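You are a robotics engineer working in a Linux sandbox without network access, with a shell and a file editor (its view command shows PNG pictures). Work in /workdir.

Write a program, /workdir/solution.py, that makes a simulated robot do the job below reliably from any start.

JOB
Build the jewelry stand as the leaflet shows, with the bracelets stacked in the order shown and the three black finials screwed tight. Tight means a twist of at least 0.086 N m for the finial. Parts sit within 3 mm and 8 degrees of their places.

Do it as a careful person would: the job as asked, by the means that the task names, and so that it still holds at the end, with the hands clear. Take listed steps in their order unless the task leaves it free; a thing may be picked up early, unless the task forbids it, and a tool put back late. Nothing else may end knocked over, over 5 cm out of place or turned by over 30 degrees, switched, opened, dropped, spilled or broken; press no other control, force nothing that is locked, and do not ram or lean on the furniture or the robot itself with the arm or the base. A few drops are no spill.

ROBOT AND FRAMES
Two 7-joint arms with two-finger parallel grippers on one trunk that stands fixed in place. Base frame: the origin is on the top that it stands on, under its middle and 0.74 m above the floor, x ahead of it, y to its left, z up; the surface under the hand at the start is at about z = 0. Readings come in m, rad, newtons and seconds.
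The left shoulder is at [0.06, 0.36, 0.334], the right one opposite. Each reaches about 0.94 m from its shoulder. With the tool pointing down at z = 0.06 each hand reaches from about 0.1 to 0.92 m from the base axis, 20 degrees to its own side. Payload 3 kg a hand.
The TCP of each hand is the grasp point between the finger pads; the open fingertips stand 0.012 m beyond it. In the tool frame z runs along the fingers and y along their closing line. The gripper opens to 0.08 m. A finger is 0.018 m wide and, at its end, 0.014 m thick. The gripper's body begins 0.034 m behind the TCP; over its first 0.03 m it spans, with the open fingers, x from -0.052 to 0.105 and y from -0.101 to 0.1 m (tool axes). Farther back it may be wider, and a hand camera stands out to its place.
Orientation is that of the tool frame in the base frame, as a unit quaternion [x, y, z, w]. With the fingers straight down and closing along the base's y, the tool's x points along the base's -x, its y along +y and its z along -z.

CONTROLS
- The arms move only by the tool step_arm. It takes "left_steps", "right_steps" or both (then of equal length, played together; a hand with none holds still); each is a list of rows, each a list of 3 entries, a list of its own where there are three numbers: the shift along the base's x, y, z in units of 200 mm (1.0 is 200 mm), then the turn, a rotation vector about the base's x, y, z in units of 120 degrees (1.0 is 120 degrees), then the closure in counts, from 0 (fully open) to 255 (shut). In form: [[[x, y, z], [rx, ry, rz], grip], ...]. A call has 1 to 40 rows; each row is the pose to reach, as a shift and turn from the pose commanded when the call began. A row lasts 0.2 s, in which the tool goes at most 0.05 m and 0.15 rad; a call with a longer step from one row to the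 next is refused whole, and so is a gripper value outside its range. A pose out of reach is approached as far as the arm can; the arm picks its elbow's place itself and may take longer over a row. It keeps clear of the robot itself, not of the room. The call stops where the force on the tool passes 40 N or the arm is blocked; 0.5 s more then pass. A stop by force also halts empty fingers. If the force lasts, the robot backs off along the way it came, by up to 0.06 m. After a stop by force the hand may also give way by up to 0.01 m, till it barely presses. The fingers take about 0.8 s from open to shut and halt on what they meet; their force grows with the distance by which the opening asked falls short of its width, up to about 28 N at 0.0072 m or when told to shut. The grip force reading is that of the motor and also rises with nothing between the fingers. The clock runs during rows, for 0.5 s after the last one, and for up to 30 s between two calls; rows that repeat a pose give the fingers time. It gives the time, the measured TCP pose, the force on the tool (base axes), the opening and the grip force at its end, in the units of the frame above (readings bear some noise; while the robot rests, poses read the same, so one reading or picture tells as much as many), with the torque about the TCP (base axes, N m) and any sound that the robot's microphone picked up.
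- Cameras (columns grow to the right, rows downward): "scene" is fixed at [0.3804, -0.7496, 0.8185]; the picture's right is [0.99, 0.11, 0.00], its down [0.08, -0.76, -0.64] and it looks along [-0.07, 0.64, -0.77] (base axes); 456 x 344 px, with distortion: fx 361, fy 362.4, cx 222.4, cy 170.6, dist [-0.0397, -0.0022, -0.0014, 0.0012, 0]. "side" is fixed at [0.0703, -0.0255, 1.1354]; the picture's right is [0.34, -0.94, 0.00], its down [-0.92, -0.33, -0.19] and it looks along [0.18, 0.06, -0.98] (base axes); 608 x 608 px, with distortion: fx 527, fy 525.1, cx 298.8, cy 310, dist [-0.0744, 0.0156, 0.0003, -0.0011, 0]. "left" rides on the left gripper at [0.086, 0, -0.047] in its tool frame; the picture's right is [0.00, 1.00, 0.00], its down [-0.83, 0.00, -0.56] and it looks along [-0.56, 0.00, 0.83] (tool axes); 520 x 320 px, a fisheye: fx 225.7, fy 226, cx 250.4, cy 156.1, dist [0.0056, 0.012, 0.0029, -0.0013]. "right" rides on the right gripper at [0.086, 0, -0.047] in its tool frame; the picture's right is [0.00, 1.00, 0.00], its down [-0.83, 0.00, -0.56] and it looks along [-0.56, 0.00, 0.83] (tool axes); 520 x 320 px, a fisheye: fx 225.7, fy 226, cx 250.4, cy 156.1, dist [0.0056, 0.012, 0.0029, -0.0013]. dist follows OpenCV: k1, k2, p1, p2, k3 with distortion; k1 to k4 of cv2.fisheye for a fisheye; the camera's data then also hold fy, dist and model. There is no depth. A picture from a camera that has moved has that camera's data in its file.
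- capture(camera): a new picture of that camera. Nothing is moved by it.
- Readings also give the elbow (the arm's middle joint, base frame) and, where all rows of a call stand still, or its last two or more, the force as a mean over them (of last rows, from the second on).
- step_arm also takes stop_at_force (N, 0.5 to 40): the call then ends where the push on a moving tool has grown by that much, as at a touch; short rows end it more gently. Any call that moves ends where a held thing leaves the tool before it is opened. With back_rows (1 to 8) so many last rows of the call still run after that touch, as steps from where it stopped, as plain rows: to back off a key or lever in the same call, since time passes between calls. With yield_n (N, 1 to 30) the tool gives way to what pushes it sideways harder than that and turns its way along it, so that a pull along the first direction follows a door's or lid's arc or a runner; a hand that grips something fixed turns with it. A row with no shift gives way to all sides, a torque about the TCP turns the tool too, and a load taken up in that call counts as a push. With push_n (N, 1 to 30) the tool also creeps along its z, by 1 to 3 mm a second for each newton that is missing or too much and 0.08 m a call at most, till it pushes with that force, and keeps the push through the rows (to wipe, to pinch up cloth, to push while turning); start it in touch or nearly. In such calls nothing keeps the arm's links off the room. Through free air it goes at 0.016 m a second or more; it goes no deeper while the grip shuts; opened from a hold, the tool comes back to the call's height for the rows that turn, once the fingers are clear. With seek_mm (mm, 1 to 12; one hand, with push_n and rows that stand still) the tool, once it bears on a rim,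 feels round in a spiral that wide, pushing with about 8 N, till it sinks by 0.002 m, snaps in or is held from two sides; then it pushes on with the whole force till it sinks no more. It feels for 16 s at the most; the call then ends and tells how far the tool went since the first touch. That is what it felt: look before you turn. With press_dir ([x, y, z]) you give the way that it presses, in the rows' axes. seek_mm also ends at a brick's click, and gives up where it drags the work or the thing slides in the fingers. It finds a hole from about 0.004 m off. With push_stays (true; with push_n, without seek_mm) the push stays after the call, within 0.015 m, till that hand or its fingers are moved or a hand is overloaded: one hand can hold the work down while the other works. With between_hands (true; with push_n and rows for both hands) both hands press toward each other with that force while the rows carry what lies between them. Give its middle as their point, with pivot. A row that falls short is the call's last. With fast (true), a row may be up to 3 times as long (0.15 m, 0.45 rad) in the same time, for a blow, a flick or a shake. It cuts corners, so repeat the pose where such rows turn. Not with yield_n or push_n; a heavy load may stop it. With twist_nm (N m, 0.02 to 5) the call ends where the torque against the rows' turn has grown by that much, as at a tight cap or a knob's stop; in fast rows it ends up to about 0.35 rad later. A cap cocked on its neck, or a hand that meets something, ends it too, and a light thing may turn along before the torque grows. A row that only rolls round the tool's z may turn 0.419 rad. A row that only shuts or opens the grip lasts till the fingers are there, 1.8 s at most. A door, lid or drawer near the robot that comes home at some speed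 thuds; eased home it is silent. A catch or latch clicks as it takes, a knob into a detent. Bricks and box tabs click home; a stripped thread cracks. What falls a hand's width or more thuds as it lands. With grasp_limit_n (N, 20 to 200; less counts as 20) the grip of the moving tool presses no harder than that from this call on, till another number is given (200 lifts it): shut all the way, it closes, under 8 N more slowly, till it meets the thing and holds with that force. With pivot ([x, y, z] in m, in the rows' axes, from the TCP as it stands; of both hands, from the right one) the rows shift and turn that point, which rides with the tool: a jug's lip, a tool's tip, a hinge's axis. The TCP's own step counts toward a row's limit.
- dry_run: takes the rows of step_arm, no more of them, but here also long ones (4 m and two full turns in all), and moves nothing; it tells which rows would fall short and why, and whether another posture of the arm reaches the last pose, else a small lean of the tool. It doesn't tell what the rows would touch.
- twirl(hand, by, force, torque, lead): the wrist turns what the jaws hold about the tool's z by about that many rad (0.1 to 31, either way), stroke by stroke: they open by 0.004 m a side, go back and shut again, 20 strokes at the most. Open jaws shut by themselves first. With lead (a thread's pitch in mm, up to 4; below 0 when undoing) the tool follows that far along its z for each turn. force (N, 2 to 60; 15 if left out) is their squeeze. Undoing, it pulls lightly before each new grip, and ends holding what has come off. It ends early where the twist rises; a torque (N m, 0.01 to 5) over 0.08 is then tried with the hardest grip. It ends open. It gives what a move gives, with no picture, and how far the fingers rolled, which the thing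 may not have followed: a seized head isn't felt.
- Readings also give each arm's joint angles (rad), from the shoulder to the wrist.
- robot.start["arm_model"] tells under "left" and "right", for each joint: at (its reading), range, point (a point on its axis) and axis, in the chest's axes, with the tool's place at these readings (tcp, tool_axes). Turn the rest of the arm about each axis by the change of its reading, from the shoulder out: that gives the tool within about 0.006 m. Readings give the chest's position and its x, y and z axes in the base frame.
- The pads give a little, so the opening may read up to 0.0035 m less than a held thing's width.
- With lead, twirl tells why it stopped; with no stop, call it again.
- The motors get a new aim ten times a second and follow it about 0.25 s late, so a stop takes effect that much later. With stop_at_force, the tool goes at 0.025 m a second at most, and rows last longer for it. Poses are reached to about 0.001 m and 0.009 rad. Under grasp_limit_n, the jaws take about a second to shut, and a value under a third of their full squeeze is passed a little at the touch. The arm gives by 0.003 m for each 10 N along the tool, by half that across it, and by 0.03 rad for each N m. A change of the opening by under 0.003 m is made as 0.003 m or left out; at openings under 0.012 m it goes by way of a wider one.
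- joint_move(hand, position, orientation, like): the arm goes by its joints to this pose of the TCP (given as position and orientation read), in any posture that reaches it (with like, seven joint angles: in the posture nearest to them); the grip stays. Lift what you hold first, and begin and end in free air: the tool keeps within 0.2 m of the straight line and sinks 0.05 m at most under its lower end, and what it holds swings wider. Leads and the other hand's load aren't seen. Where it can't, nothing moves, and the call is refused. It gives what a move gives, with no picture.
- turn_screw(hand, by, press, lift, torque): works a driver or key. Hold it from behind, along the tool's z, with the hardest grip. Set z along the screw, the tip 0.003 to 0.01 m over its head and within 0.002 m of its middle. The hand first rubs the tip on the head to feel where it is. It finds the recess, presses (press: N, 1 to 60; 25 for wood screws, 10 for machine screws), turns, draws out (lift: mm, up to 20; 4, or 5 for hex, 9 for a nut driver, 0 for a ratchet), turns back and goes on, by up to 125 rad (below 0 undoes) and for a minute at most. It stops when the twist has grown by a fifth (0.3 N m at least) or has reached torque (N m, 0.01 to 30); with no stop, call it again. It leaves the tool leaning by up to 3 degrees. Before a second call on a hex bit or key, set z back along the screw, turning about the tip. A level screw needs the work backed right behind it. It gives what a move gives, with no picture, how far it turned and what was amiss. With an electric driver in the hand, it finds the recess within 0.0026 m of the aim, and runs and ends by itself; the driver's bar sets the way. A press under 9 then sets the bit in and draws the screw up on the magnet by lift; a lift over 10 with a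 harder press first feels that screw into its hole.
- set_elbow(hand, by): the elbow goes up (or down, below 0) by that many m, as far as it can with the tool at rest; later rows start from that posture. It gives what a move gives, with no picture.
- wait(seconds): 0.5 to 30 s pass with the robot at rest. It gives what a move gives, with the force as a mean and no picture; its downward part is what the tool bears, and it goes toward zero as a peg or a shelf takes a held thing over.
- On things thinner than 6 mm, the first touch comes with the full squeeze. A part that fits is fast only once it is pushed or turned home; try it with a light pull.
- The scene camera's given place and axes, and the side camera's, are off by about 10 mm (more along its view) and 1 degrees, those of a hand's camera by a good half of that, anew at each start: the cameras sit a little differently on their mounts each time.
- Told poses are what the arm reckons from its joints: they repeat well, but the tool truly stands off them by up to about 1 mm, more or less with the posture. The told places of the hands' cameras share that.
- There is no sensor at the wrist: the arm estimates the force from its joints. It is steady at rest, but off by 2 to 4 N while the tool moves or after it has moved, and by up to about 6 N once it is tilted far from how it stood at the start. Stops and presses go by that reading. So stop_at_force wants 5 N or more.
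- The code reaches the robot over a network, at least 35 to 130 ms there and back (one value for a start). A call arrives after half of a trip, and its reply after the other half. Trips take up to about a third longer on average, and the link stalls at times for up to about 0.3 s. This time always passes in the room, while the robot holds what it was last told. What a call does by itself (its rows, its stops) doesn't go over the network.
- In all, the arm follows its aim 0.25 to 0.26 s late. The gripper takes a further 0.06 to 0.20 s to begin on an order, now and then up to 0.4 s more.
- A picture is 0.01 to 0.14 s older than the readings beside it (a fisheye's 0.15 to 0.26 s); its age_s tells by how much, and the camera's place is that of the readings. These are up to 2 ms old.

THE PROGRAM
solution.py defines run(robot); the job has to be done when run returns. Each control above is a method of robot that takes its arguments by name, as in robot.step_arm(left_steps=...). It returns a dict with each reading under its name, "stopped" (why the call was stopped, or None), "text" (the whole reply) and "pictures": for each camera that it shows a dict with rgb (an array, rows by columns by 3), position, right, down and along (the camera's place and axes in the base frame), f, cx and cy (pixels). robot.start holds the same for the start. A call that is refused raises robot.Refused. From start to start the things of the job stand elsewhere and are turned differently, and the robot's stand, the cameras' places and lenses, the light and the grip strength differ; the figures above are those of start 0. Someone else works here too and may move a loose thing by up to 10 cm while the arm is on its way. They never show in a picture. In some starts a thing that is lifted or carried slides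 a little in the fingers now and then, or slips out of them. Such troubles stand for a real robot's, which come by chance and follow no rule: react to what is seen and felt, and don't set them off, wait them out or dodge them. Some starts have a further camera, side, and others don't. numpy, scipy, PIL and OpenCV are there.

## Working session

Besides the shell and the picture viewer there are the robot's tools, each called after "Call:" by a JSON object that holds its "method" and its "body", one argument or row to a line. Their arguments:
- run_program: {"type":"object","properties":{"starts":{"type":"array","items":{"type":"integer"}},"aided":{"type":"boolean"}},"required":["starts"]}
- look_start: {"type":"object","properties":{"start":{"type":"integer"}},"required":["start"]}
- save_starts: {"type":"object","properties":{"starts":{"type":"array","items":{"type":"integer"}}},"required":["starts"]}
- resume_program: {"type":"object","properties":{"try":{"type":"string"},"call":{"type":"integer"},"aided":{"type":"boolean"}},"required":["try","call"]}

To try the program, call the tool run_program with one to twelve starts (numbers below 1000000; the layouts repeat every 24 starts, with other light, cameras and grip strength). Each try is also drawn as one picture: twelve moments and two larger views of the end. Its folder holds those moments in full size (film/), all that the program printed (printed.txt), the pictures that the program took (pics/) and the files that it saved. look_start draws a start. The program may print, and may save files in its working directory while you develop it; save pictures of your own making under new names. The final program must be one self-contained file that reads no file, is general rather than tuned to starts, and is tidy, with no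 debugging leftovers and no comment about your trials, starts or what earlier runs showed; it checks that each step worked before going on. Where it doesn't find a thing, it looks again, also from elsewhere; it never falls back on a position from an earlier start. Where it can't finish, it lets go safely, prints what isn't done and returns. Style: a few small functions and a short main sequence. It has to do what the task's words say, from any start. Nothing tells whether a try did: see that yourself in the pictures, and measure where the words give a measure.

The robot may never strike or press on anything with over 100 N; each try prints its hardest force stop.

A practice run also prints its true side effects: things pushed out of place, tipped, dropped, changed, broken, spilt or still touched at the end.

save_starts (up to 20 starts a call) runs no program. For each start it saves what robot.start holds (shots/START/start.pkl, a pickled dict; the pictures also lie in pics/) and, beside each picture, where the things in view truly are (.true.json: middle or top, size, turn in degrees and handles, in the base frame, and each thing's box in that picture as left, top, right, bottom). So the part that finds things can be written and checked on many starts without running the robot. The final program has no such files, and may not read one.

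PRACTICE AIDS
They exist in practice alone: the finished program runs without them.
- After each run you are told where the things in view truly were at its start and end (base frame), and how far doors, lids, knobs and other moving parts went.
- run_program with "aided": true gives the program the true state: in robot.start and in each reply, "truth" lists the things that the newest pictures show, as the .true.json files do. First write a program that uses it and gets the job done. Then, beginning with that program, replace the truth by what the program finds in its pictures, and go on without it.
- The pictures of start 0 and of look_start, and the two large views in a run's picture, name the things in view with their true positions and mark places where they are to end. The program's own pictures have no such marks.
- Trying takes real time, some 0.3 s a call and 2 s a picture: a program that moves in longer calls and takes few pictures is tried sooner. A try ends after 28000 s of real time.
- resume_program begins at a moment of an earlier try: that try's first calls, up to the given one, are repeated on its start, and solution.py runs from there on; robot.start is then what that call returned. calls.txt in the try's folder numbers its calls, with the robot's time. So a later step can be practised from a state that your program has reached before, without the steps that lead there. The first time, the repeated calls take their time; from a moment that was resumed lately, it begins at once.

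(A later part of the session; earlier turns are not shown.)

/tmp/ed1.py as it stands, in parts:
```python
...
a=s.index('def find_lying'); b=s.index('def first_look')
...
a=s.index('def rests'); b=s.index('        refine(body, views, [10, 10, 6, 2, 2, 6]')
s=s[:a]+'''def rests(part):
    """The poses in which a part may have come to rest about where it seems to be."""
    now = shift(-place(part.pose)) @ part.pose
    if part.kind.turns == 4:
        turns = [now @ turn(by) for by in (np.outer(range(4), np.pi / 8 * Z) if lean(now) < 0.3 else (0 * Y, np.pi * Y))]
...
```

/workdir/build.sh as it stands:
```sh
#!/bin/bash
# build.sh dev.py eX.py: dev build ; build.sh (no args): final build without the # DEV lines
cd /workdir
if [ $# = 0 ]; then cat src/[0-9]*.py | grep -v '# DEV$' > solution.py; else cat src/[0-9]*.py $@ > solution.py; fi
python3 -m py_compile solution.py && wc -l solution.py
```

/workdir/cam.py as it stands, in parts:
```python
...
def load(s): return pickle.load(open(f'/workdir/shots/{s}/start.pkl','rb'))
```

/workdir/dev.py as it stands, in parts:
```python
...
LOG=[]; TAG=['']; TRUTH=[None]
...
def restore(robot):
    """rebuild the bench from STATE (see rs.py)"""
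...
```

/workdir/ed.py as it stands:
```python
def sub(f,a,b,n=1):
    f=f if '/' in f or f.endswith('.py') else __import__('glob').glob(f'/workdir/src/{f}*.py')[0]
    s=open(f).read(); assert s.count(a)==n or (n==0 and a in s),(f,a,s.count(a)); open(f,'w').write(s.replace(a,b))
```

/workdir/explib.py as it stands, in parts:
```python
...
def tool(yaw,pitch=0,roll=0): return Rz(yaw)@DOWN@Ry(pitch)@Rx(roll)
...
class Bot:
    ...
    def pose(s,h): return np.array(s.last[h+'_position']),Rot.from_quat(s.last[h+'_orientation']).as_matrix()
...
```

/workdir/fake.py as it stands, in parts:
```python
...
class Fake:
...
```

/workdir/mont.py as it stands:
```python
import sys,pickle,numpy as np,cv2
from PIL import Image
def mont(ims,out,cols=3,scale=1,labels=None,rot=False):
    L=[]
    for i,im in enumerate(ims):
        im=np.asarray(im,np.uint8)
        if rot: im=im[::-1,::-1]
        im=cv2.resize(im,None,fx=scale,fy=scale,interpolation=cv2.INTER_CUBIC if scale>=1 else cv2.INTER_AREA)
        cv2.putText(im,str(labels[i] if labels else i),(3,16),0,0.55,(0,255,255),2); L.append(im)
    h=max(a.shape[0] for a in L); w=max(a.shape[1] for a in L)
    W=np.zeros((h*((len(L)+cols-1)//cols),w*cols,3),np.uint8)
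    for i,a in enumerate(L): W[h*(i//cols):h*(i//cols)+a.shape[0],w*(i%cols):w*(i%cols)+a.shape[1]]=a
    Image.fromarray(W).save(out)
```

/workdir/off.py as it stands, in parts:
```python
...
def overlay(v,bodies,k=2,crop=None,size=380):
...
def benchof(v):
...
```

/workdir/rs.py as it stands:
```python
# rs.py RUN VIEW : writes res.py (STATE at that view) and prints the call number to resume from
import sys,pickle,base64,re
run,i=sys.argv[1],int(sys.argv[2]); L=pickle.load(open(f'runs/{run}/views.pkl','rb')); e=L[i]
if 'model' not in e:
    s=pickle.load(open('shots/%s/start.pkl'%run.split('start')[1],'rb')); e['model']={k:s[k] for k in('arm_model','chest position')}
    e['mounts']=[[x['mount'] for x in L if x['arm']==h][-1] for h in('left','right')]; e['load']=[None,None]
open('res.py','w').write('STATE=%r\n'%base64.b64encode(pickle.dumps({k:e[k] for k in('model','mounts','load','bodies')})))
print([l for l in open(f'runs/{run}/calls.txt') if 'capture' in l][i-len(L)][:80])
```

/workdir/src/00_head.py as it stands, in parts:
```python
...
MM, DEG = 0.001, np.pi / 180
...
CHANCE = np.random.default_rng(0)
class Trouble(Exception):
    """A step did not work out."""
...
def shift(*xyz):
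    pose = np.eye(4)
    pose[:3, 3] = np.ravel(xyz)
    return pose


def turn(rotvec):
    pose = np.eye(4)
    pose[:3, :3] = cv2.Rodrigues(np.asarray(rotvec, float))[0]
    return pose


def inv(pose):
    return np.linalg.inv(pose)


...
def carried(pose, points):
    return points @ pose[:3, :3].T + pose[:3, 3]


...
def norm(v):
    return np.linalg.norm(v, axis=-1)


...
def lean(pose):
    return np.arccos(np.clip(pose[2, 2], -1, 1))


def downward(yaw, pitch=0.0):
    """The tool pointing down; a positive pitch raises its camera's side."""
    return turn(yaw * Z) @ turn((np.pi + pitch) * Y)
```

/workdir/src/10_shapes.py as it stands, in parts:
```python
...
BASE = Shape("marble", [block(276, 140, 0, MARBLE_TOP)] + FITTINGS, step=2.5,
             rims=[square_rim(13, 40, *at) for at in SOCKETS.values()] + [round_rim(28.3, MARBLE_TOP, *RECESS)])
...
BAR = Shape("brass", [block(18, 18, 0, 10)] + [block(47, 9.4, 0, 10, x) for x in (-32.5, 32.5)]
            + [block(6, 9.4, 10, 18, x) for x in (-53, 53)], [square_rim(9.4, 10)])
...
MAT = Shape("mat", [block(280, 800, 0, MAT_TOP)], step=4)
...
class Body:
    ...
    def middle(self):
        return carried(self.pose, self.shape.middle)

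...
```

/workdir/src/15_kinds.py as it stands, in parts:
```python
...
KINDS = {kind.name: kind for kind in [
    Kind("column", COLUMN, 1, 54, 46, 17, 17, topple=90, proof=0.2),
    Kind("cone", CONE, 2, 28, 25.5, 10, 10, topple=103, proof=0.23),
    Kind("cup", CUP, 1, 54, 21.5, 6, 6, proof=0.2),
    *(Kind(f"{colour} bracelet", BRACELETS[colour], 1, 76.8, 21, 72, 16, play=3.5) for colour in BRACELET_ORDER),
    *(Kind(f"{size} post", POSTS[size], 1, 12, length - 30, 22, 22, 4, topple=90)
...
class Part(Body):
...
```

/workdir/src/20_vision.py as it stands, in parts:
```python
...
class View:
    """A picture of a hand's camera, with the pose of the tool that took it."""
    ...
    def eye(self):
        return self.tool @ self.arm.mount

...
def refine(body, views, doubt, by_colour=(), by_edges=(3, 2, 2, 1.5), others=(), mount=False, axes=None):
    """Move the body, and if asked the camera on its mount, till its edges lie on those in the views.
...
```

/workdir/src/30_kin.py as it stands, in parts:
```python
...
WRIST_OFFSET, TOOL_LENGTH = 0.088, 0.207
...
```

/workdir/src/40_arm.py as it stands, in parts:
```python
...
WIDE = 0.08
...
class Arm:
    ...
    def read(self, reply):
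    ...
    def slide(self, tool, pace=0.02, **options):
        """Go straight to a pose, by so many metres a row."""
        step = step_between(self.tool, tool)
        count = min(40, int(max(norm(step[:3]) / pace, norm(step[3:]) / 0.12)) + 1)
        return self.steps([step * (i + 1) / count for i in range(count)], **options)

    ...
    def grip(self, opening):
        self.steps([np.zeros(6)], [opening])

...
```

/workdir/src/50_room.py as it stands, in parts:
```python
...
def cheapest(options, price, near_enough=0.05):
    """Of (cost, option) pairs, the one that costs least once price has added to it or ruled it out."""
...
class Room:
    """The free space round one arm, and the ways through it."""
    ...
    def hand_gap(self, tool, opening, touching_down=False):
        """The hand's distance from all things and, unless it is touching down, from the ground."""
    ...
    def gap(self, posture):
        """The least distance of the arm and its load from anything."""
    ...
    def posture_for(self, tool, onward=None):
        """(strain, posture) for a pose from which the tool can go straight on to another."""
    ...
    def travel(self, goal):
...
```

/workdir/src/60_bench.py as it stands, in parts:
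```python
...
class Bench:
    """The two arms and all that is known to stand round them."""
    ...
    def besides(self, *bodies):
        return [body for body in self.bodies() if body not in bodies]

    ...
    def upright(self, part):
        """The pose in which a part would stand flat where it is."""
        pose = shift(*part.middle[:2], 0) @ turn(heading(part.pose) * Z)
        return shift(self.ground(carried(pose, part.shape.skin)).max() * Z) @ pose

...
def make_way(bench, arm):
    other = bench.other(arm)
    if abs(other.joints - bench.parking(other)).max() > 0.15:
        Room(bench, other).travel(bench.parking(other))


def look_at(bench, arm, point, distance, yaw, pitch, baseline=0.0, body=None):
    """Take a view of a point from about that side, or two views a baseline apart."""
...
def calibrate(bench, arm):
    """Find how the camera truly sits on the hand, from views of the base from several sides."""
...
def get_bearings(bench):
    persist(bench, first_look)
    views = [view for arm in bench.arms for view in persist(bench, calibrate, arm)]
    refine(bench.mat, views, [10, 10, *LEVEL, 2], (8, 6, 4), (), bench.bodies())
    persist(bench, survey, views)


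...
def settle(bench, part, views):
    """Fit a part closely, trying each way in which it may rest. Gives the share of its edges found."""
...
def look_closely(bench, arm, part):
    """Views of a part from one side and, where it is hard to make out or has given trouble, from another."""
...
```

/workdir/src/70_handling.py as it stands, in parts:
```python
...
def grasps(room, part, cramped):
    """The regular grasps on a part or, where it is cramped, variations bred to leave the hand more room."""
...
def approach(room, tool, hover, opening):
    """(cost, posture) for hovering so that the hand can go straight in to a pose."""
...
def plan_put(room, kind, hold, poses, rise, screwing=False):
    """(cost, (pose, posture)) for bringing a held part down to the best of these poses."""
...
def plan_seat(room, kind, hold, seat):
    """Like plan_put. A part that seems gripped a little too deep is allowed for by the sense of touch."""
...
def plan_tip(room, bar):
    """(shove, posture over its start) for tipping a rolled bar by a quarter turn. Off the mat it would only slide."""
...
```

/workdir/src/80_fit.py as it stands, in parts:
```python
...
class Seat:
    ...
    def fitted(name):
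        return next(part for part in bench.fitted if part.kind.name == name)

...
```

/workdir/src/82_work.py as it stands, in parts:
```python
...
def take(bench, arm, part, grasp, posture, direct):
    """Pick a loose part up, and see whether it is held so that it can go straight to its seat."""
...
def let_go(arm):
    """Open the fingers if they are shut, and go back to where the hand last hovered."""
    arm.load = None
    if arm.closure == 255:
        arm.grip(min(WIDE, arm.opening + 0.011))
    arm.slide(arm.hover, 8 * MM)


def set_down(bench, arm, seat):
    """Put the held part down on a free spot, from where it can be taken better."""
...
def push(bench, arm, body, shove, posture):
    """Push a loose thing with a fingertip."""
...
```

```bash
cd /workdir && cat > _t.py <<'E'
from fake import *
import base64
r=Fake(92); b=Bench(r); s=r.start
b.mat=Body(MAT,shift(.356,.15,0)); b.base=Body(BASE,shift(.346,.15,.006)@turn(-np.pi/2*Z))
bodies=[('mat',b.mat.pose,0),('base',b.base.pose,0),('leaflet',b.mat.pose@shift(.163,.003,0),0)]
nb=0
for seat in (s for st in instructions(b) for s in st):
    if seat.kind.name=='bar':
        nb+=1
        if nb==3: break
    b.fitted.append(Part(seat.kind,seat.home)); bodies.append((seat.kind.name,seat.home,1))
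for p in((273,595),(204,462),(225,604)): bodies.append(('finial',shift(p[0]*MM,p[1]*MM,0),0))
open('res.py','w').write('STATE=%r\n'%base64.b64encode(pickle.dumps(dict(model={k:s[k] for k in('arm_model','chest position')},mounts=[a.mount for a in b.arms],load=[None,None],bodies=bodies))))
E
python _t.py; cat > e12.py <<'E'
# views of an upside-down bar at several spots
def true_bar(near):
    T=TRUTH[0] or []; T=T if isinstance(T,list) else T['things']
    t=min([t for t in T if 'bar' in t['name']],key=lambda t:norm(t['centre']-near)); print('TRUE',t); return t
@wrap
def run(robot):
    bench=restore(robot); arm=bench.arms[0]; k=KINDS['bar']; TAG[0]='bar'
    bar=Part(k,shift(.358,.353,.014)); bench.loose.append(bar); arm.grip(WIDE)
    calibrate(bench,arm); print(bench.base.pose)
    spots=[(.30,.39,.014,90),(.27,.385,.014,70),(.32,.395,.014,115),(.26,.28,.014,30),(.215,.30,.010,10),(.30,.355,.014,8),(.30,.53,.014,100),(.28,.39,.014,90)]
    for n in range(len(spots)+1):
        for bench.whim in (0,3):
            views=look_closely(bench,arm,bar); t=true_bar(bar.middle); print('SAMPLE',views[0].index); settle(bench,Part(k,bar.pose),views)
        bench.whim=0
        if n==len(spots): break
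        if t['tilt']<140: print('not flipped'); break
        flipped=shift(t['centre'])@turn(t['yaw']*DEG*Z)@turn(np.pi*X)@shift(-BAR.middle); body=Body(BAR,flipped); refine(body,views,[2,2,2,8,8,4],(),(4,3,2),bench.besides(bar)); bar.pose=body.pose; bar.moves=0
        room=Room(bench,arm,bar); plan=cheapest(grasps(room,bar,False),lambda g:(lambda c,q:(c,(g,q,False)))(*approach(room,g.tool,g.hover,g.opening)))[1]
        take(bench,arm,bar,*plan); room=Room(bench,arm)
        x,y,z,yaw=spots[n]; poses=[shift(x,y,z+.011)@turn((yaw+h)*DEG*Z)@turn(np.pi*X) for h in(0,180)]
        pl=plan_put(room,k,arm.hold,poses,.04)[1] or plan_put(room,k,arm.hold,[shift(3*MM*Z)@p for p in poses],.04)[1]
        room.travel(pl[1]); arm.slide(pl[0]@inv(arm.hold),2*MM,stop_at_force=7); let_go(arm)
E
./build.sh dev.py res.py e12.py
```

```text
2171 solution.py
```

Call:
{"method": "resume_program", "body": {
  "try": "039_start92",
  "call": 715,
  "aided": true
}}

```text
start 92: the program ran to its end; ended at 1129 s after 47 calls; force stops 0; side effects: none; picture: runs/041_start92/film.png
truly, at the start (base frame, m): marble base middle [0.346, 0.15, 0.026], turned -90.0 degrees; bracelet column middle [0.471, -0.01, 0.042], turned -86.0 degrees; resin bracelet middle [0.269, -0.17, 0.014], turned -117.0 degrees; resin bracelet middle [0.286, -0.065, 0.014], turned -90.0 degrees; resin bracelet middle [0.438, -0.161, 0.014], turned -157.0 degrees; ring cone middle [0.398, 0.319, 0.035], turned -167.0 degrees; ring cone middle [0.402, 0.371, 0.035], turned -60.0 degrees; earring cup middle [0.462, 0.126, 0.015], turned -7.0 degrees; tall brass post middle [0.441, 0.405, 0.111], turned -90.0 degrees; necklace bar middle [0.309, 0.549, 0.015], turned -9.0 degrees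; medium brass post middle [0.441, 0.46, 0.091], turned -90.0 degrees; necklace bar middle [0.306, 0.39, 0.023], turned -90.0 degrees; short brass post middle [0.441, 0.35, 0.071], turned -90.0 degrees; necklace bar middle [0.493, 0.528, 0.015], turned 37.0 degrees; finial middle [0.204, 0.461, 0.012], turned -52.0 degrees; finial middle [0.226, 0.604, 0.012], turned 160.0 degrees
truly, at the end (base frame, m): marble base middle [0.346, 0.15, 0.026], turned -90.0 degrees; bracelet column middle [0.32, 0.238, 0.06], turned 97.0 degrees; resin bracelet middle [0.32, 0.238, 0.032], turned 0.0 degrees; resin bracelet middle [0.32, 0.238, 0.048], turned -64.0 degrees; resin bracelet middle [0.322, 0.239, 0.064], turned 57.0 degrees; ring cone middle [0.314, 0.162, 0.053], turned -116.0 degrees; ring cone middle [0.314, 0.114, 0.053], turned 52.0 degrees; earring cup middle [0.318, 0.052, 0.027], turned -24.0 degrees; tall brass post middle [0.394, 0.24, 0.129], turned 89.0 degrees; necklace bar middle [0.394, 0.06, 0.143], turned -91.0 degrees; medium brass post middle [0.394, 0.15, 0.109], turned 0.0 degrees; necklace bar middle [0.391, 0.442, 0.015], turned 75.0 degrees; short brass post middle [0.394, 0.06, 0.089], turned 180.0 degrees; necklace bar middle [0.533, 0.373, 0.014], turned -37.0 degrees; finial middle [0.204, 0.461, 0.012], turned -52.0 degrees; finial middle [0.226, 0.604, 0.012], turned 160.0 degrees
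```

```bash
cd /workdir; cut -c1-200 runs/041_start92/printed.txt | head -20; ls runs | tail -3
```

```text
calibrated left 0.4743718721452159 [ 88.21  -1.54 -36.71] [346.01 150.21  25.2 ] 0.21481488491372547
[[-0.    1.    0.    0.35]
 [-1.   -0.   -0.    0.15]
 [-0.   -0.    1.    0.01]
 [ 0.    0.    0.    1.  ]]
TRUE {'name': 'necklace bar', 'centre': [0.391, 0.442, 0.015], 'size': [0.112, 0.018, 0.018], 'yaw': 75.0, 'tilt': 90, 'foot_top_z': [0.006, 0.024]}
SAMPLE 5
  settle v5 fit 0.18 lean 5.2 off flat 3.2 [356.15 353.39  23.02]
TRUE {'name': 'necklace bar', 'centre': [0.391, 0.442, 0.015], 'size': [0.112, 0.018, 0.018], 'yaw': 75.0, 'tilt': 90, 'foot_top_z': [0.006, 0.024]}
SAMPLE 9
  settle v9 fit 0.24 lean 28.0 off flat 7.1 [354.88 353.98  24.  ]
not flipped
real 38 s cpu 5 s views 13
                                                                                                                                                                                                        
039_start94
039_start95
041_start92
```

```bash
cd /workdir && cat > e12.py <<'E'
# make upside-down bars and view them at several spots
def true_bar(near):
    T=TRUTH[0] or []; T=T if isinstance(T,list) else T['things']
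    t=min([t for t in T if 'bar' in t['name']],key=lambda t:norm(t['centre']-near)); print('TRUE',t['centre'],t['yaw'],t['tilt']); return t
def sample(bench,arm,bar):
    views=look_closely(bench,arm,bar); t=true_bar(bar.middle); print('SAMPLE',views[0].index,t['tilt']); settle(bench,Part(bar.kind,bar.pose),views)
    c=[Body(BAR,shift(t['centre'])@turn(t['yaw']*DEG*Z)@turn(s*t['tilt']*DEG*X)@shift(-BAR.middle)) for s in(1,-1)]
    bar.pose=max(c,key=lambda body:refine(body,views,[2,2,2,8,8,4],(),(4,3,2),bench.besides(bar))).pose
    return t
def pick(bench,arm,bar):
    room=Room(bench,arm,bar); bar.moves=0
    plan=cheapest(grasps(room,bar,False),lambda g:(lambda c,q:(c,(g,q,False)))(*approach(room,g.tool,g.hover,g.opening)))[1]
    take(bench,arm,bar,*plan)
def put(bench,arm,poses):
    room=Room(bench,arm); k=arm.load.kind
    pl=plan_put(room,k,arm.hold,poses,.04)[1] or plan_put(room,k,arm.hold,[shift(4*MM*Z)@p for p in poses],.04)[1]
    room.travel(pl[1]); arm.slide(pl[0]@inv(arm.hold),2*MM,stop_at_force=7); let_go(arm)
@wrap
def run(robot):
    bench=Bench(robot); get_bearings(bench); arm=bench.arms[0]; k=KINDS['bar']; TAG[0]='bar'; M=bench.mat.pose; make_way(bench,arm)
    bar=min([p for p in bench.loose if p.kind is k],key=lambda p:norm(p.middle-carried(M,np.array([-.05,.24,0]))))
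    sample(bench,arm,bar); pick(bench,arm,bar); set_down(bench,arm,None)
    for i in range(7):
        t=sample(bench,arm,bar)
        if t['tilt']>140: break
        fake=Part(k,bar.pose@shift(BAR.middle)@turn(np.pi*X)@shift(-BAR.middle)); room=Room(bench,arm,bar); plan=plan_tip(room,fake)
        if not plan: pick(bench,arm,bar); bench.whim=1; set_down(bench,arm,None); bench.whim=0; continue
        if i>1: plan[0].push=plan[0].push*[1.3,1.3,.6]
        push(bench,arm,bar,*plan)
    else: return print('no flip')
    for x,y,z,yaw in [(-.05,.24,.014,90),(-.08,.235,.014,70),(-.03,.245,.014,115),(-.05,.205,.014,12),(-.135,.24,.010,80),(-.06,.24,.014,100)]:
        pick(bench,arm,bar); put(bench,arm,[M@shift(x,y,z+.011)@turn((yaw+h)*DEG*Z)@turn(np.pi*X) for h in(0,180)])
        for bench.whim in (3,0): t=sample(bench,arm,bar)
        if t['tilt']<140: return print('not flipped')
E
cat > _e.py <<'E'
from ed import sub
sub('30','''        self.mirror = np.sign''','''        self.low[3] = STRETCHED
        self.mirror = np.sign''')
sub('30','''WRIST_OFFSET, TOOL_LENGTH = 0.088, 0.207
''','''WRIST_OFFSET, TOOL_LENGTH = 0.088, 0.207
STRETCHED = 0.78  # the elbow's angle under which the arm is nearly straight
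''')
sub('70','''def plan_seat(room, kind, hold, seat):
    """Like plan_put. A part that seems gripped a little too deep is allowed for by the sense of touch."""
    hold = hold @ shift(-np.clip(kind.grip * MM - inv(hold)[2, 3], 0, 4 * MM) * Z)''','''def plan_seat(room, kind, hold, seat, leeway=0.0):
    """Like plan_put. A part that seems gripped a little too deep is allowed for by the sense of touch."""
    hold = hold @ shift(-(np.clip(kind.grip * MM - inv(hold)[2, 3], 0, 4 * MM) + leeway) * Z)''')
sub('82','''    plan = plan_seat(room, seat.kind, arm.hold, seat)[1]
''','''    plan = plan_seat(room, seat.kind, arm.hold, seat)[1] or plan_seat(room, seat.kind, arm.hold, seat, MM)[1]
''')
E
python _e.py; ./build.sh dev.py e12.py
```

```text
2184 solution.py
```

Call:
{"method": "run_program", "body": {
  "starts": [20,14],
  "aided": true
}}

```text
start 20: the program ran to its end; ended at 358 s after 224 calls; force stops 0; side effects: none; picture: runs/042_start20/film.png
truly, at the start (base frame, m): marble base middle [0.346, 0.15, 0.026], turned -90.0 degrees; bracelet column middle [0.471, -0.01, 0.042], turned -86.0 degrees; resin bracelet middle [0.269, -0.17, 0.014], turned -117.0 degrees; resin bracelet middle [0.286, -0.065, 0.014], turned -90.0 degrees; resin bracelet middle [0.438, -0.161, 0.014], turned -157.0 degrees; ring cone middle [0.398, 0.319, 0.035], turned -168.0 degrees; ring cone middle [0.402, 0.371, 0.035], turned -61.0 degrees; earring cup middle [0.462, 0.126, 0.015], turned -7.0 degrees; tall brass post middle [0.441, 0.405, 0.111], turned -90.0 degrees; necklace bar middle [0.309, 0.549, 0.015], turned -9.0 degrees; medium brass post middle [0.441, 0.46, 0.091], turned -90.0 degrees; necklace bar middle [0.306, 0.39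, 0.023], turned -90.0 degrees; short brass post middle [0.441, 0.35, 0.071], turned -90.0 degrees; necklace bar middle [0.493, 0.528, 0.015], turned 37.0 degrees; finial middle [0.204, 0.461, 0.012], turned -52.0 degrees; finial middle [0.227, 0.604, 0.012], turned 160.0 degrees
truly, at the end (base frame, m): marble base middle [0.346, 0.15, 0.026], turned -90.0 degrees; bracelet column middle [0.471, -0.01, 0.042], turned -86.0 degrees; resin bracelet middle [0.269, -0.17, 0.014], turned -117.0 degrees; resin bracelet middle [0.268, -0.065, 0.014], turned -89.0 degrees; resin bracelet middle [0.438, -0.161, 0.014], turned -157.0 degrees; ring cone middle [0.398, 0.319, 0.035], turned -168.0 degrees; ring cone middle [0.402, 0.371, 0.035], turned -61.0 degrees; earring cup middle [0.462, 0.126, 0.015], turned -7.0 degrees; tall brass post middle [0.441, 0.405, 0.111], turned -90.0 degrees; necklace bar middle [0.309, 0.549, 0.015], turned -9.0 degrees; medium brass post middle [0.441, 0.46, 0.091], turned -90.0 degrees; necklace bar middle [0.426, 0.671, 0.009], turned -24.0 degrees; short brass post middle [0.441, 0.35, 0.071], turned -90.0 degrees; necklace bar middle [0.493, 0.528, 0.015], turned 37.0 degrees; finial middle [0.204, 0.461, 0.012], turned -52.0 degrees; finial middle [0.227, 0.604, 0.012], turned 160.0 degrees

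start 14: the program ran to its end; ended at 427 s after 293 calls; force stops 0; side effects: none; picture: runs/042_start14/film.png
truly, at the start (base frame, m): marble base middle [0.346, 0.05, 0.026], turned -90.0 degrees; bracelet column middle [0.4, -0.145, 0.042], turned -62.0 degrees; resin bracelet middle [0.172, -0.223, 0.008], turned 98.0 degrees; resin bracelet middle [0.286, -0.165, 0.014], turned -90.0 degrees; resin bracelet middle [0.481, -0.257, 0.014], turned -108.0 degrees; ring cone middle [0.466, 0.15, 0.035], turned -90.0 degrees; ring cone middle [0.471, 0.069, 0.035], turned -91.0 degrees; earring cup middle [0.464, -0.025, 0.015], turned -90.0 degrees; tall brass post middle [0.441, 0.305, 0.111], turned -90.0 degrees; necklace bar middle [0.216, 0.283, 0.017], turned 62.0 degrees; medium brass post middle [0.441, 0.36, 0.091], turned -90.0 degrees; necklace bar middle [0.306, 0.29, 0.023], turned -90.0 degrees; short brass post middle [0.441, 0.25, 0.071], turned -90.0 degrees; necklace bar middle [0.502, 0.395, 0.014], turned 65.0 degrees; finial middle [0.226, 0.12, 0.018], turned -107.0 degrees; finial middle [0.339, 0.504, 0.012], turned 37.0 degrees
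truly, at the end (base frame, m): marble base middle [0.346, 0.05, 0.026], turned -90.0 degrees; bracelet column middle [0.4, -0.145, 0.042], turned -62.0 degrees; resin bracelet middle [0.172, -0.223, 0.008], turned 98.0 degrees; resin bracelet middle [0.286, -0.165, 0.014], turned -90.0 degrees; resin bracelet middle [0.481, -0.257, 0.014], turned -108.0 degrees; ring cone middle [0.466, 0.15, 0.035], turned -90.0 degrees; ring cone middle [0.471, 0.069, 0.035], turned -91.0 degrees; earring cup middle [0.464, -0.025, 0.015], turned -90.0 degrees; tall brass post middle [0.441, 0.305, 0.111], turned -90.0 degrees; necklace bar middle [0.216, 0.283, 0.017], turned 62.0 degrees; medium brass post middle [0.441, 0.36, 0.091], turned -90.0 degrees; necklace bar middle [0.456, 0.575, 0.009], turned 90.0 degrees; short brass post middle [0.441, 0.25, 0.071], turned -90.0 degrees; necklace bar middle [0.502, 0.395, 0.014], turned 65.0 degrees; finial middle [0.226, 0.12, 0.018], turned -107.0 degrees; finial middle [0.339, 0.504, 0.012], turned 37.0 degrees
```

```bash
cd /workdir; for s in 20 14; do echo == $s; grep -v "seen\|stock\|calib\|hover v" runs/042_start$s/printed.txt | cut -c1-160 | head -36; done
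```

```text
== 20
leaflet 0.82 [162.58   3.25  -0.12  -0.     0.29  -1.09]
TRUE [0.306, 0.39, 0.023] -90.0 0
SAMPLE 18 0
  settle v18 fit 0.62 lean 10.1 off flat 3.7 [306.15 390.22  21.2 ]
  gripped [ 0.37  0.14 -0.31  0.08  0.14 -0.32] [ 0.3 -0.7  2.4] 0.0176 False
  set down [379.79 675.63  11.14] lean 11 -0.658723067889784
TRUE [0.379, 0.677, 0.009] -1.0 0
SAMPLE 25 0
  settle v25 fit 0.64 lean 1.3 off flat 0.4 [379.33 677.04   8.9 ]
  gripped [-0.   -0.32 -0.3  -0.11  0.34 -0.37] [0.7 1.3 0.3] 0.0176 False
  set down [404.84 675.84   9.24] lean 2 -0.31977018947414515
TRUE [0.405, 0.675, 0.009] 90.0 0
SAMPLE 32 0
  settle v32 fit 0.63 lean 0.4 off flat 1.0 [404.8  675.52   8.35]
  gripped [-0.   -0.55 -0.6  -0.08  0.08 -0.03] [0.1 0.8 1. ] 0.0176 False
  set down [382.73 -74.01  14.95] lean 1 -0.4363248476805248
TRUE [0.383, -0.074, 0.015] -90.0 0
SAMPLE 39 0
  settle v39 fit 0.67 lean 0.4 off flat 0.7 [382.96 -74.16  14.65]
  pushed False [-23.4   -0.01   9.  ] [-23.84   0.15   8.4 ] [ 0.9  0.8 -0.5]
TRUE [0.369, -0.075, 0.015] -90.0 0
SAMPLE 44 0
  settle v44 fit 0.68 lean 0.7 off flat 0.3 [368.44 -74.52  14.81]
  gripped [ 0.32 -0.54  0.    0.32 -0.16  0.  ] [1.5 1.4 2. ] 0.0176 False
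  set down [429.63 676.2    8.98] lean 0 -0.23390077689303818
TRUE [0.43, 0.676, 0.009] -30.0 0
SAMPLE 51 0
  settle v51 fit 0.65 lean 3.8 off flat 1.4 [429.52 675.83   8.66]
  gripped [ 0.38 -0.05  0.1   0.14  0.08  0.35] [-0.8  2.8  1.6] 0.0176 False
Traceback (most recent call last):
  File "solution.py", line 2126, in run
    try: main(robot)
         ~~~~^^^^^^^
  File "solution.py", line 2177, in run
    if not plan: pick(bench,arm,bar); bench.whim=1; set_down(bench,arm,None); bench.whim=0; continue
                 ~~~~^^^^^^^^^^^^^^^
== 14
leaflet 0.78 [156.97   0.62   0.16  -0.     0.33  -0.14]
TRUE [0.306, 0.29, 0.023] -90.0 0
SAMPLE 18 0
  settle v18 fit 0.61 lean 5.1 off flat 2.5 [306.11 289.73  23.37]
  gripped [ 0.23 -0.37  0.5   0.1  -0.17 -0.15] [-0.2 -1.7  0.9] 0.0177 False
  set down [455.57 574.99  10.16] lean 7 -0.42827666387412583
TRUE [0.456, 0.575, 0.009] 0.0 0
SAMPLE 25 0
  settle v25 fit 0.71 lean 2.4 off flat 1.5 [455.54 575.21   9.71]
  gripped [-0.05 -0.5  -0.21 -0.    0.    0.02] [-0.6 -0.8  1.4] 0.0177 False
  set down [431.09 575.29   9.71] lean 2 0.08259698506668349
TRUE [0.431, 0.576, 0.009] 60.0 0
SAMPLE 32 0
  settle v32 fit 0.71 lean 1.0 off flat 1.1 [431.13 575.4    9.87]
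  gripped [ 0.03  0.25 -0.27  0.1   0.06  0.02] [-2.1  0.8  0.4] 0.0177 False
  set down [456.42 575.66  10.07] lean 1 0.902718839712666
TRUE [0.456, 0.576, 0.009] 60.0 0
SAMPLE 39 0
  settle v39 fit 0.64 lean 1.6 off flat 1.7 [456.39 575.45  10.2 ]
  gripped [ 0.61 -0.14 -0.74 -0.02  0.26 -0.07] [-0.9 -0.3  1.1] 0.0177 False
  set down [456.65 575.32  10.04] lean 0 0.5999999999999999
TRUE [0.457, 0.575, 0.009] 0.0 0
SAMPLE 46 0
  settle v46 fit 0.70 lean 2.1 off flat 1.0 [457.18 575.25   9.63]
  gripped [-0.07 -0.11  0.15  0.   -0.11  0.02] [ 0.4 -0.6  2.8] 0.0177 False
  set down [431.54 575.58   9.95] lean 2 0.3987191860633822
TRUE [0.432, 0.576, 0.009] 89.0 0
SAMPLE 53 0
  settle v53 fit 0.64 lean 0.6 off flat 1.2 [431.33 575.38   9.86]
  gripped [ 0.13  0.33  0.01  0.08 -0.08 -0.03] [-1.  -1.7  4.3] 0.0177 False
  set down [456.69 574.9    9.99] lean 1 0.666181400771371
TRUE [0.457, 0.575, 0.009] 60.0 0
SAMPLE 60 0
  settle v60 fit 0.63 lean 0.3 off flat 1.6 [456.87 574.61  10.25]
  gripped [ 0.35  0.23 -0.55  0.17 -0.3  -0.3 ] [-1.4 -0.9  1.1] 0.0177 False
  set down [456.78 575.2   10.15] lean 0 0.7833844556333555
```

```bash
cd /workdir && tail -22 runs/042_start20/printed.txt | cut -c1-140 | grep -v "~~\|^ *$" | tail -8; cat > t20.py <<'E'
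# upright vs flipped hypothesis on logged bars
from off import *
import re,io,contextlib
OVER=shift(0,0,.01)@turn(np.pi*X)
for run in sys.argv[1:]:
    V=load(run); txt=open(f'runs/{run}/printed.txt').read(); out=[]
    for i,x,y,z in re.findall(r'settle v(\d+) .*\[\s*(\S+)\s+(\S+)\s+(\S+)\s*\]',txt):
        i=int(i)
        if V[i].tag!='bar' or i+4>len(V): continue
        b=benchof(V[i]); c=np.array([x,y,z],float)*MM; p=min([p for p in b.loose if p.shape is BAR],key=lambda p:norm(p.middle-c)); W=V[i:i+4]
        with contextlib.redirect_stdout(io.StringIO()): f=settle(b,p,W)
        if f<.35: continue
        fs=[]
        for pose in (p.pose,p.pose@OVER):
            body=Body(BAR,pose); fs.append(refine(body,W,[5,5,5,12,12,8],(4,3),(2,2,1.5),b.besides(p)))
        out.append('%d:%.2f/%.2f l%d z%d'%(i,*fs,lean(p.pose)/DEG,p.middle[2]/MM))
    print(run,*out,sep='  ',flush=True)
E
(python t20.py 042_start20 027_start60 027_start61 027_start67 027_start68 026_start26 026_start27 > /tmp/a.txt 2>&1 & python t20.py 042_start14 027_start69 027_start70 027_start71 026_start29 026_start31 026_start33 > /tmp/b.txt 2>&1; wait); cat /tmp/a.txt /tmp/b.txt
```

```text
  File "solution.py", line 637, in steps
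    return self.call("step_arm", **{f"{self.name}_steps": rows}, **options)
  File "solution.py", line 2119, in _c
    r=_call(self,control,**k); t=said(r)
  File "solution.py", line 628, in call
    raise Slip(f"the {lost.kind.name} slipped out of the fingers")
<run_path>.Slip: the bar slipped out of the fingers
real 401 s cpu 50 s views 56
042_start20  18:0.63/0.58 l11 z22  25:0.65/0.52 l0 z8  32:0.63/0.52 l0 z8  39:0.67/0.56 l0 z14  44:0.67/0.57 l0 z14  51:0.64/0.49 l0 z8
027_start60  93:0.66/0.55 l0 z14  102:0.63/0.52 l0 z22  111:0.68/0.63 l18 z12  118:0.64/0.60 l0 z8
027_start61  93:0.63/0.53 l8 z21  100:0.65/0.57 l0 z14  109:0.57/0.44 l0 z22  118:0.70/0.59 l34 z18  125:0.67/0.57 l0 z14
027_start67  93:0.61/0.54 l0 z22  102:0.64/0.57 l0 z8  111:0.63/0.54 l0 z14  118:0.59/0.52 l0 z14
027_start68  88:0.50/0.43 l0 z14  97:0.58/0.48 l0 z14  106:0.46/0.49 l12 z23  113:0.56/0.54 l0 z14
026_start26
026_start27  97:0.61/0.51 l0 z22  106:0.65/0.58 l3 z11  113:0.60/0.54 l0 z14  122:0.73/0.59 l0 z8  129:0.71/0.61 l0 z14
042_start14  18:0.58/0.49 l7 z23  25:0.71/0.62 l0 z8  32:0.65/0.57 l0 z8  39:0.62/0.53 l0 z8  46:0.69/0.60 l0 z8  53:0.62/0.51 l0 z8  60:0.62/0.55 l0 z8  67:0.68/0.60 l0 z8
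027_start69  88:0.64/0.51 l21 z15  100:0.64/0.59 l0 z14  109:0.57/0.47 l10 z23  116:0.66/0.55 l0 z14  125:0.64/0.52 l0 z14
027_start70  106:0.64/0.52 l0 z14  115:0.58/0.51 l0 z22  124:0.55/0.49 l0 z14
027_start71  93:0.71/0.61 l5 z13  100:0.72/0.58 l0 z14  109:0.58/0.54 l0 z14  118:0.58/0.59 l11 z15  125:0.69/0.63 l0 z14
026_start29  95:0.62/0.56 l6 z12  102:0.70/0.62 l0 z14  111:0.65/0.56 l2 z14  118:0.63/0.51 l0 z8  125:0.69/0.61 l0 z8  134:0.62/0.54 l0 z14
026_start31  93:0.58/0.50 l0 z14  102:0.45/0.43 l99 z9  113:0.52/0.44 l92 z9  120:0.63/0.55 l0 z14  127:0.65/0.54 l0 z14  136:0.49/0.36 l91 z14  141:0.55/0.43 l0 z14
026_start33  93:0.71/0.59 l0 z14  102:0.70/0.61 l0 z14  111:0.61/0.51 l0 z14  118:0.66/0.58 l0 z8
```

```bash
cd /workdir && cat > t21.py <<'E'
# upright vs flipped hypothesis on held bars
from off import *
import re,io,contextlib
OVER=shift(0,0,.01)@turn(np.pi*X); ims=[]
for run in sys.argv[1:]:
    V=load(run); txt=open(f'runs/{run}/printed.txt').read(); out=[]
    for i in re.findall(r'hover v(\d+) ',txt):
        i=int(i)+1
        if i>=len(V) or V[i].tag!='bar' or not .016<V[i].opening<.0195: continue
        v=V[i]; hold=v.e['hold']; w=View(v.arm,v.picture,np.eye(4),v.opening); fs=[]
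        for pose in (hold,hold@OVER):
            body=Body(BAR,pose); refine(body,[w],[1.5,.5,1,2,2,.5],(),(9,6,4),axes=np.eye(4)); fs.append(refine(body,[w],[1,.5,1,2,2,.5],(),(3,2,2),axes=np.eye(4)))
            if len(ims)<8 and len(out)==0: ims.append(overlay(w,[body],2)[120:520,340:660])
        out.append('%d:%.2f/%.2f'%(i,*fs))
    print(run,*out,sep='  ',flush=True)
cv2.imwrite('v/held.png',np.vstack([np.hstack(ims[:4]),np.hstack(ims[4:])])[...,::-1])
E
python t21.py 042_start20 027_start60 027_start68 027_start61 027_start67 026_start27 042_start14 027_start69 027_start70 027_start71 026_start29 026_start31 026_start33
```

```text
042_start20  23:0.36/0.24  30:0.62/0.61  37:0.62/0.65  49:0.72/0.59
027_start60  98:0.64/0.56  107:0.62/0.49  116:0.37/0.37  123:0.56/0.50
027_start68  93:0.70/0.57  102:0.67/0.55  111:0.52/0.48  118:0.70/0.63
027_start61  98:0.63/0.52  105:0.65/0.63  114:0.62/0.65  130:0.64/0.66
027_start67  98:0.68/0.61  107:0.65/0.67  123:0.64/0.62
026_start27  102:0.55/0.55  111:0.53/0.59  118:0.69/0.59  134:0.71/0.63
042_start14  23:0.70/0.71  30:0.65/0.58  37:0.72/0.68  44:0.69/0.62  51:0.57/0.57  58:0.68/0.64  65:0.75/0.57  72:0.67/0.59
027_start69  93:0.26/0.34  105:0.59/0.58  121:0.72/0.64  130:0.84/0.92
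027_start70  111:0.73/0.65  120:0.64/0.63  129:0.58/0.74
027_start71  98:0.59/0.74  105:0.62/0.63  114:0.69/0.63  130:0.63/0.71
026_start29  107:0.78/0.60  116:0.73/0.21  123:0.65/0.59  130:0.66/0.64  139:0.62/0.72
026_start31  98:0.65/0.57  132:0.71/0.61  146:0.71/0.64
026_start33  98:0.69/0.55  107:0.65/0.57  123:0.80/0.65
```

View /workdir/v/held.png

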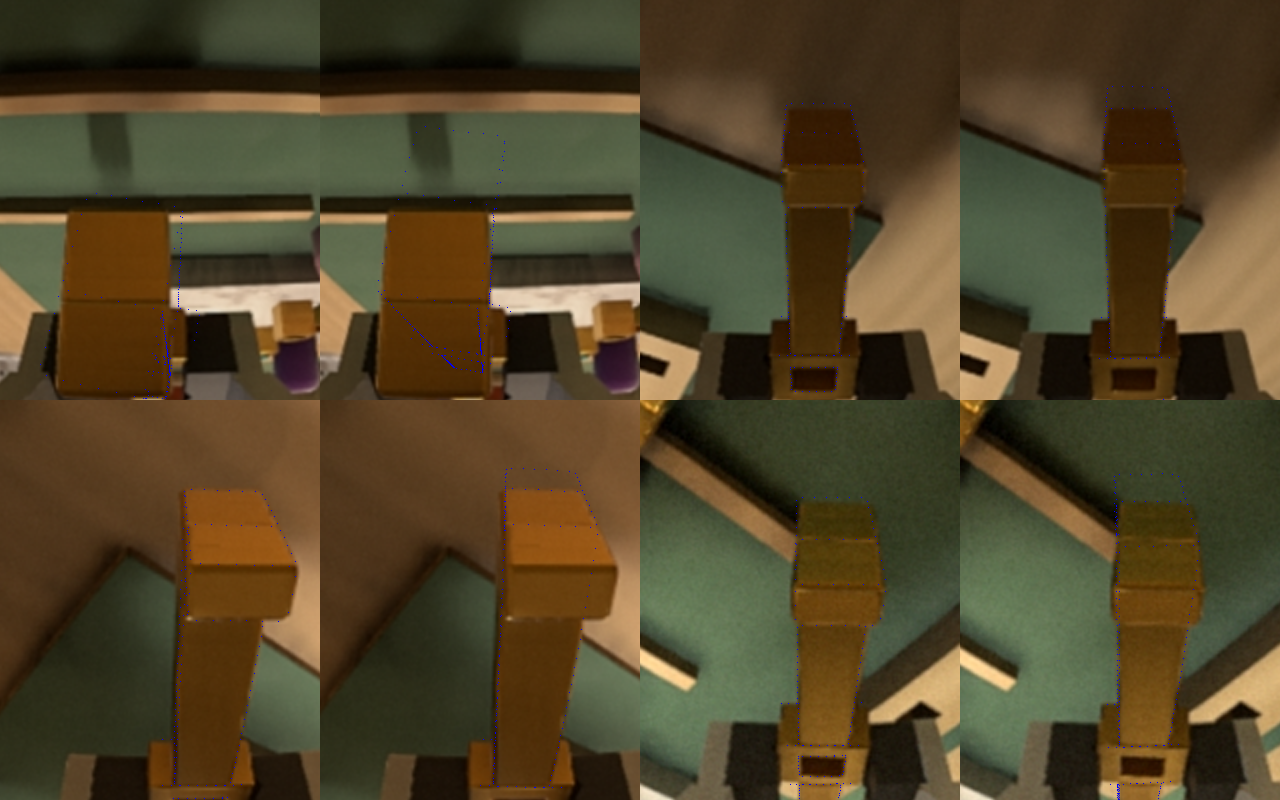

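```bash
cd /workdir && python - <<'E'
s=open('e12.py').read(); s=s[:s.index('@wrap')]
s+='''def tumble(bench,arm,M):
    room=Room(bench,arm); best=[]
    for k in range(600):
        roll=CHANCE.choice((-1,1))*CHANCE.uniform(65,90)*DEG; T=downward(CHANCE.uniform(0,6.3),0)@turn(roll*X)
        T=shift(carried(M,np.array([-.05+CHANCE.normal(0,.02),.24+CHANCE.normal(0,.015),.125])))@T
        if room.hand_gap(T,.05)>.008: best.append((-lean(T@arm.hold),k,T))
    for _,_,T in sorted(best)[:150]:
        q=room.posture_for(T)[1]
        if q is not None and room.gap(q)>.006:
            room.travel(q); bar=arm.load; print('DROP lean %.0f'%(lean(bar.pose)/DEG)); arm.load=None; arm.grip(.045); arm.slide(shift(-.05*arm.tool[:3,2]+.03*Z)@arm.tool); arm.hover=arm.tool
            bar.pose=bench.upright(bar); return
    raise Trouble('no drop pose')
@wrap
def run(robot):
    bench=Bench(robot); get_bearings(bench); arm=bench.arms[0]; k=KINDS['bar']; TAG[0]='bar'; M=bench.mat.pose; make_way(bench,arm); n=0
    bar=min([p for p in bench.loose if p.kind is k],key=lambda p:norm(p.middle-carried(M,np.array([-.05,.24,0]))))
    spots=[(-.05,.24,.014,90),(-.08,.235,.014,70),(-.03,.245,.014,115),(-.06,.24,.014,100),(-.04,.24,.014,80)]
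    for i in range(14):
      try:
        look_at(bench,arm,bar.middle,.25,0,0); t=true_bar(bar.middle); bar.pose=shift(t['centre'])@turn(t['yaw']*DEG*Z)@shift(-BAR.middle)
        t=sample(bench,arm,bar); pick(bench,arm,bar); print('HELD',len(LOG)-1,t['tilt'])
        if t['tilt']<140: tumble(bench,arm,M); continue
        x,y,z,yaw=spots[n]; n+=1; put(bench,arm,[M@shift(x,y,z+.011)@turn((yaw+h)*DEG*Z)@turn(np.pi*X) for h in(0,180)])
        if n==len(spots): break
      except Trouble as e: print('TROUBLE',e); let_go(arm); bench.whim+=.5
'''
open('e12.py','w').write(s)
E
./build.sh dev.py e12.py
```

```text
2192 solution.py
```

Call:
{"method": "run_program", "body": {
  "starts": [44,14],
  "aided": true
}}

```text
start 44: the program ran to its end; ended at 473 s after 304 calls; force stops 0; side effects: jew bar1 is still touched; picture: runs/043_start44/film.png
truly, at the start (base frame, m): marble base middle [0.346, 0.15, 0.026], turned -90.0 degrees; bracelet column middle [0.471, -0.01, 0.042], turned -86.0 degrees; resin bracelet middle [0.269, -0.17, 0.014], turned -117.0 degrees; resin bracelet middle [0.286, -0.065, 0.014], turned -90.0 degrees; resin bracelet middle [0.438, -0.161, 0.014], turned -157.0 degrees; ring cone middle [0.398, 0.319, 0.035], turned -168.0 degrees; ring cone middle [0.402, 0.371, 0.035], turned -61.0 degrees; earring cup middle [0.462, 0.126, 0.015], turned -7.0 degrees; tall brass post middle [0.441, 0.405, 0.111], turned -90.0 degrees; necklace bar middle [0.309, 0.549, 0.015], turned -9.0 degrees; medium brass post middle [0.441, 0.46, 0.091], turned -90.0 degrees; necklace bar middle [0.306, 0.39, 0.023], turned -90.0 degrees; short brass post middle [0.441, 0.35, 0.071], turned -90.0 degrees; necklace bar middle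 [0.493, 0.528, 0.015], turned 37.0 degrees; finial middle [0.204, 0.461, 0.012], turned -52.0 degrees; finial middle [0.227, 0.604, 0.012], turned 160.0 degrees
truly, at the end (base frame, m): marble base middle [0.346, 0.15, 0.026], turned -90.0 degrees; bracelet column middle [0.471, -0.01, 0.042], turned -86.0 degrees; resin bracelet middle [0.269, -0.17, 0.014], turned -117.0 degrees; resin bracelet middle [0.286, -0.065, 0.014], turned -90.0 degrees; resin bracelet middle [0.438, -0.161, 0.014], turned -157.0 degrees; ring cone middle [0.398, 0.319, 0.035], turned -167.0 degrees; ring cone middle [0.402, 0.371, 0.035], turned -60.0 degrees; earring cup middle [0.462, 0.126, 0.015], turned -7.0 degrees; tall brass post middle [0.441, 0.405, 0.111], turned -90.0 degrees; necklace bar middle [0.309, 0.549, 0.015], turned -9.0 degrees; medium brass post middle [0.441, 0.46, 0.091], turned -90.0 degrees; necklace bar middle [0.284, 0.391, 0.066], turned -139.0 degrees; short brass post middle [0.441, 0.35, 0.071], turned -90.0 degrees; necklace bar middle [0.493, 0.528, 0.015], turned 37.0 degrees; finial middle [0.133, 0.458, 0.012], turned -128.0 degrees; finial middle [0.227, 0.604, 0.012], turned 160.0 degrees

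start 14: the program ran to its end; ended at 171 s after 107 calls; force stops 0; side effects: none; picture: runs/043_start14/film.png
truly, at the start (base frame, m): marble base middle [0.346, 0.05, 0.026], turned -90.0 degrees; bracelet column middle [0.4, -0.145, 0.042], turned -62.0 degrees; resin bracelet middle [0.172, -0.223, 0.008], turned 98.0 degrees; resin bracelet middle [0.286, -0.165, 0.014], turned -90.0 degrees; resin bracelet middle [0.481, -0.257, 0.014], turned -108.0 degrees; ring cone middle [0.466, 0.15, 0.035], turned -90.0 degrees; ring cone middle [0.471, 0.069, 0.035], turned -91.0 degrees; earring cup middle [0.464, -0.025, 0.015], turned -90.0 degrees; tall brass post middle [0.441, 0.305, 0.111], turned -90.0 degrees; necklace bar middle [0.216, 0.283, 0.017], turned 62.0 degrees; medium brass post middle [0.441, 0.36, 0.091], turned -90.0 degrees; necklace bar middle [0.306, 0.29, 0.023], turned -90.0 degrees; short brass post middle [0.441, 0.25, 0.071], turned -90.0 degrees; necklace bar middle [0.502, 0.395, 0.014], turned 65.0 degrees; finial middle [0.226, 0.12, 0.018], turned -107.0 degrees; finial middle [0.339, 0.504, 0.012], turned 37.0 degrees
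truly, at the end (base frame, m): marble base middle [0.346, 0.05, 0.026], turned -90.0 degrees; bracelet column middle [0.4, -0.145, 0.042], turned -62.0 degrees; resin bracelet middle [0.172, -0.223, 0.008], turned 98.0 degrees; resin bracelet middle [0.286, -0.165, 0.014], turned -90.0 degrees; resin bracelet middle [0.481, -0.257, 0.014], turned -108.0 degrees; ring cone middle [0.466, 0.15, 0.035], turned -90.0 degrees; ring cone middle [0.471, 0.069, 0.035], turned -91.0 degrees; earring cup middle [0.464, -0.025, 0.015], turned -90.0 degrees; tall brass post middle [0.441, 0.305, 0.111], turned -90.0 degrees; necklace bar middle [0.201, 0.291, 0.009], turned 64.0 degrees; medium brass post middle [0.441, 0.36, 0.091], turned -90.0 degrees; necklace bar middle [0.143, 0.298, 0.009], turned 36.0 degrees; short brass post middle [0.441, 0.25, 0.071], turned -90.0 degrees; necklace bar middle [0.502, 0.395, 0.014], turned 65.0 degrees; finial middle [0.226, 0.12, 0.018], turned -107.0 degrees; finial middle [0.339, 0.504, 0.012], turned 37.0 degrees
```

```bash
cd /workdir; for s in 44 14; do echo == $s; grep -v "seen\|stock\|calib\|hover v\|gripped\|~~\|TRUE" runs/043_start$s/printed.txt | cut -c1-120 | tail -32; done
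```

```text
== 44
SAMPLE 33 0
  settle v33 fit 0.68 lean 0.8 off flat 0.5 [266.99 467.    14.62]
HELD 38 0
DROP lean 90
  ## left joint_move t279 v39 heard: thud
SAMPLE 40 5
  settle v40 fit 0.66 lean 3.8 off flat 5.7 [190.51 415.03  12.63]
HELD 45 5
DROP lean 92
SAMPLE 47 85
  settle v47 fit 0.59 lean 85.2 off flat 27.4 [348.54 325.05  24.22]
  !! refused left [-0.29 -0.27  0.67  2.96 -0.69  0.28 -0.89] [-0.58 -0.05  0.53  3.   -1.19  0.15 -1.07] [-0.62 -0.05  
HELD 52 85
DROP lean 178
SAMPLE 54 28
  settle v54 fit 0.68 lean 23.9 off flat 7.9 [241.81 407.14  17.16]
HELD 59 28
DROP lean 113
SAMPLE 61 180
  settle v61 fit 0.56 lean 3.0 off flat 0.7 [268.86 375.95  22.94]
HELD 66 180
Traceback (most recent call last):
  File "solution.py", line 2126, in run
    try: main(robot)
  File "solution.py", line 2190, in run
    x,y,z,yaw=spots[n]; n+=1; put(bench,arm,[M@shift(x,y,z+.011)@turn((yaw+h)*DEG*Z)@turn(np.pi*X) for h in(0,180)])
  File "solution.py", line 2167, in put
    room.travel(pl[1]); arm.slide(pl[0]@inv(arm.hold),2*MM,stop_at_force=7); let_go(arm)
TypeError: 'NoneType' object is not subscriptable

real 622 s cpu 89 s views 67
                                                                                                                        
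== 14
leaflet 0.79 [156.73   0.88   0.54  -0.     0.72  -0.01]
SAMPLE 19 0
  settle v19 fit 0.58 lean 8.6 off flat 3.8 [306.08 289.72  22.16]
HELD 24 0
DROP lean 100
SAMPLE 26 95
  settle v26 fit 0.56 lean 92.1 off flat 19.6 [200.67 290.71  11.74]
Traceback (most recent call last):
  File "solution.py", line 2126, in run
    try: main(robot)
  File "solution.py", line 2188, in run
    t=sample(bench,arm,bar); pick(bench,arm,bar); print('HELD',len(LOG)-1,t['tilt'])
  File "solution.py", line 2163, in pick
    take(bench,arm,bar,*plan)
TypeError: Value after * must be an iterable, not NoneType

real 210 s cpu 51 s views 30
                                                                                                                        
```

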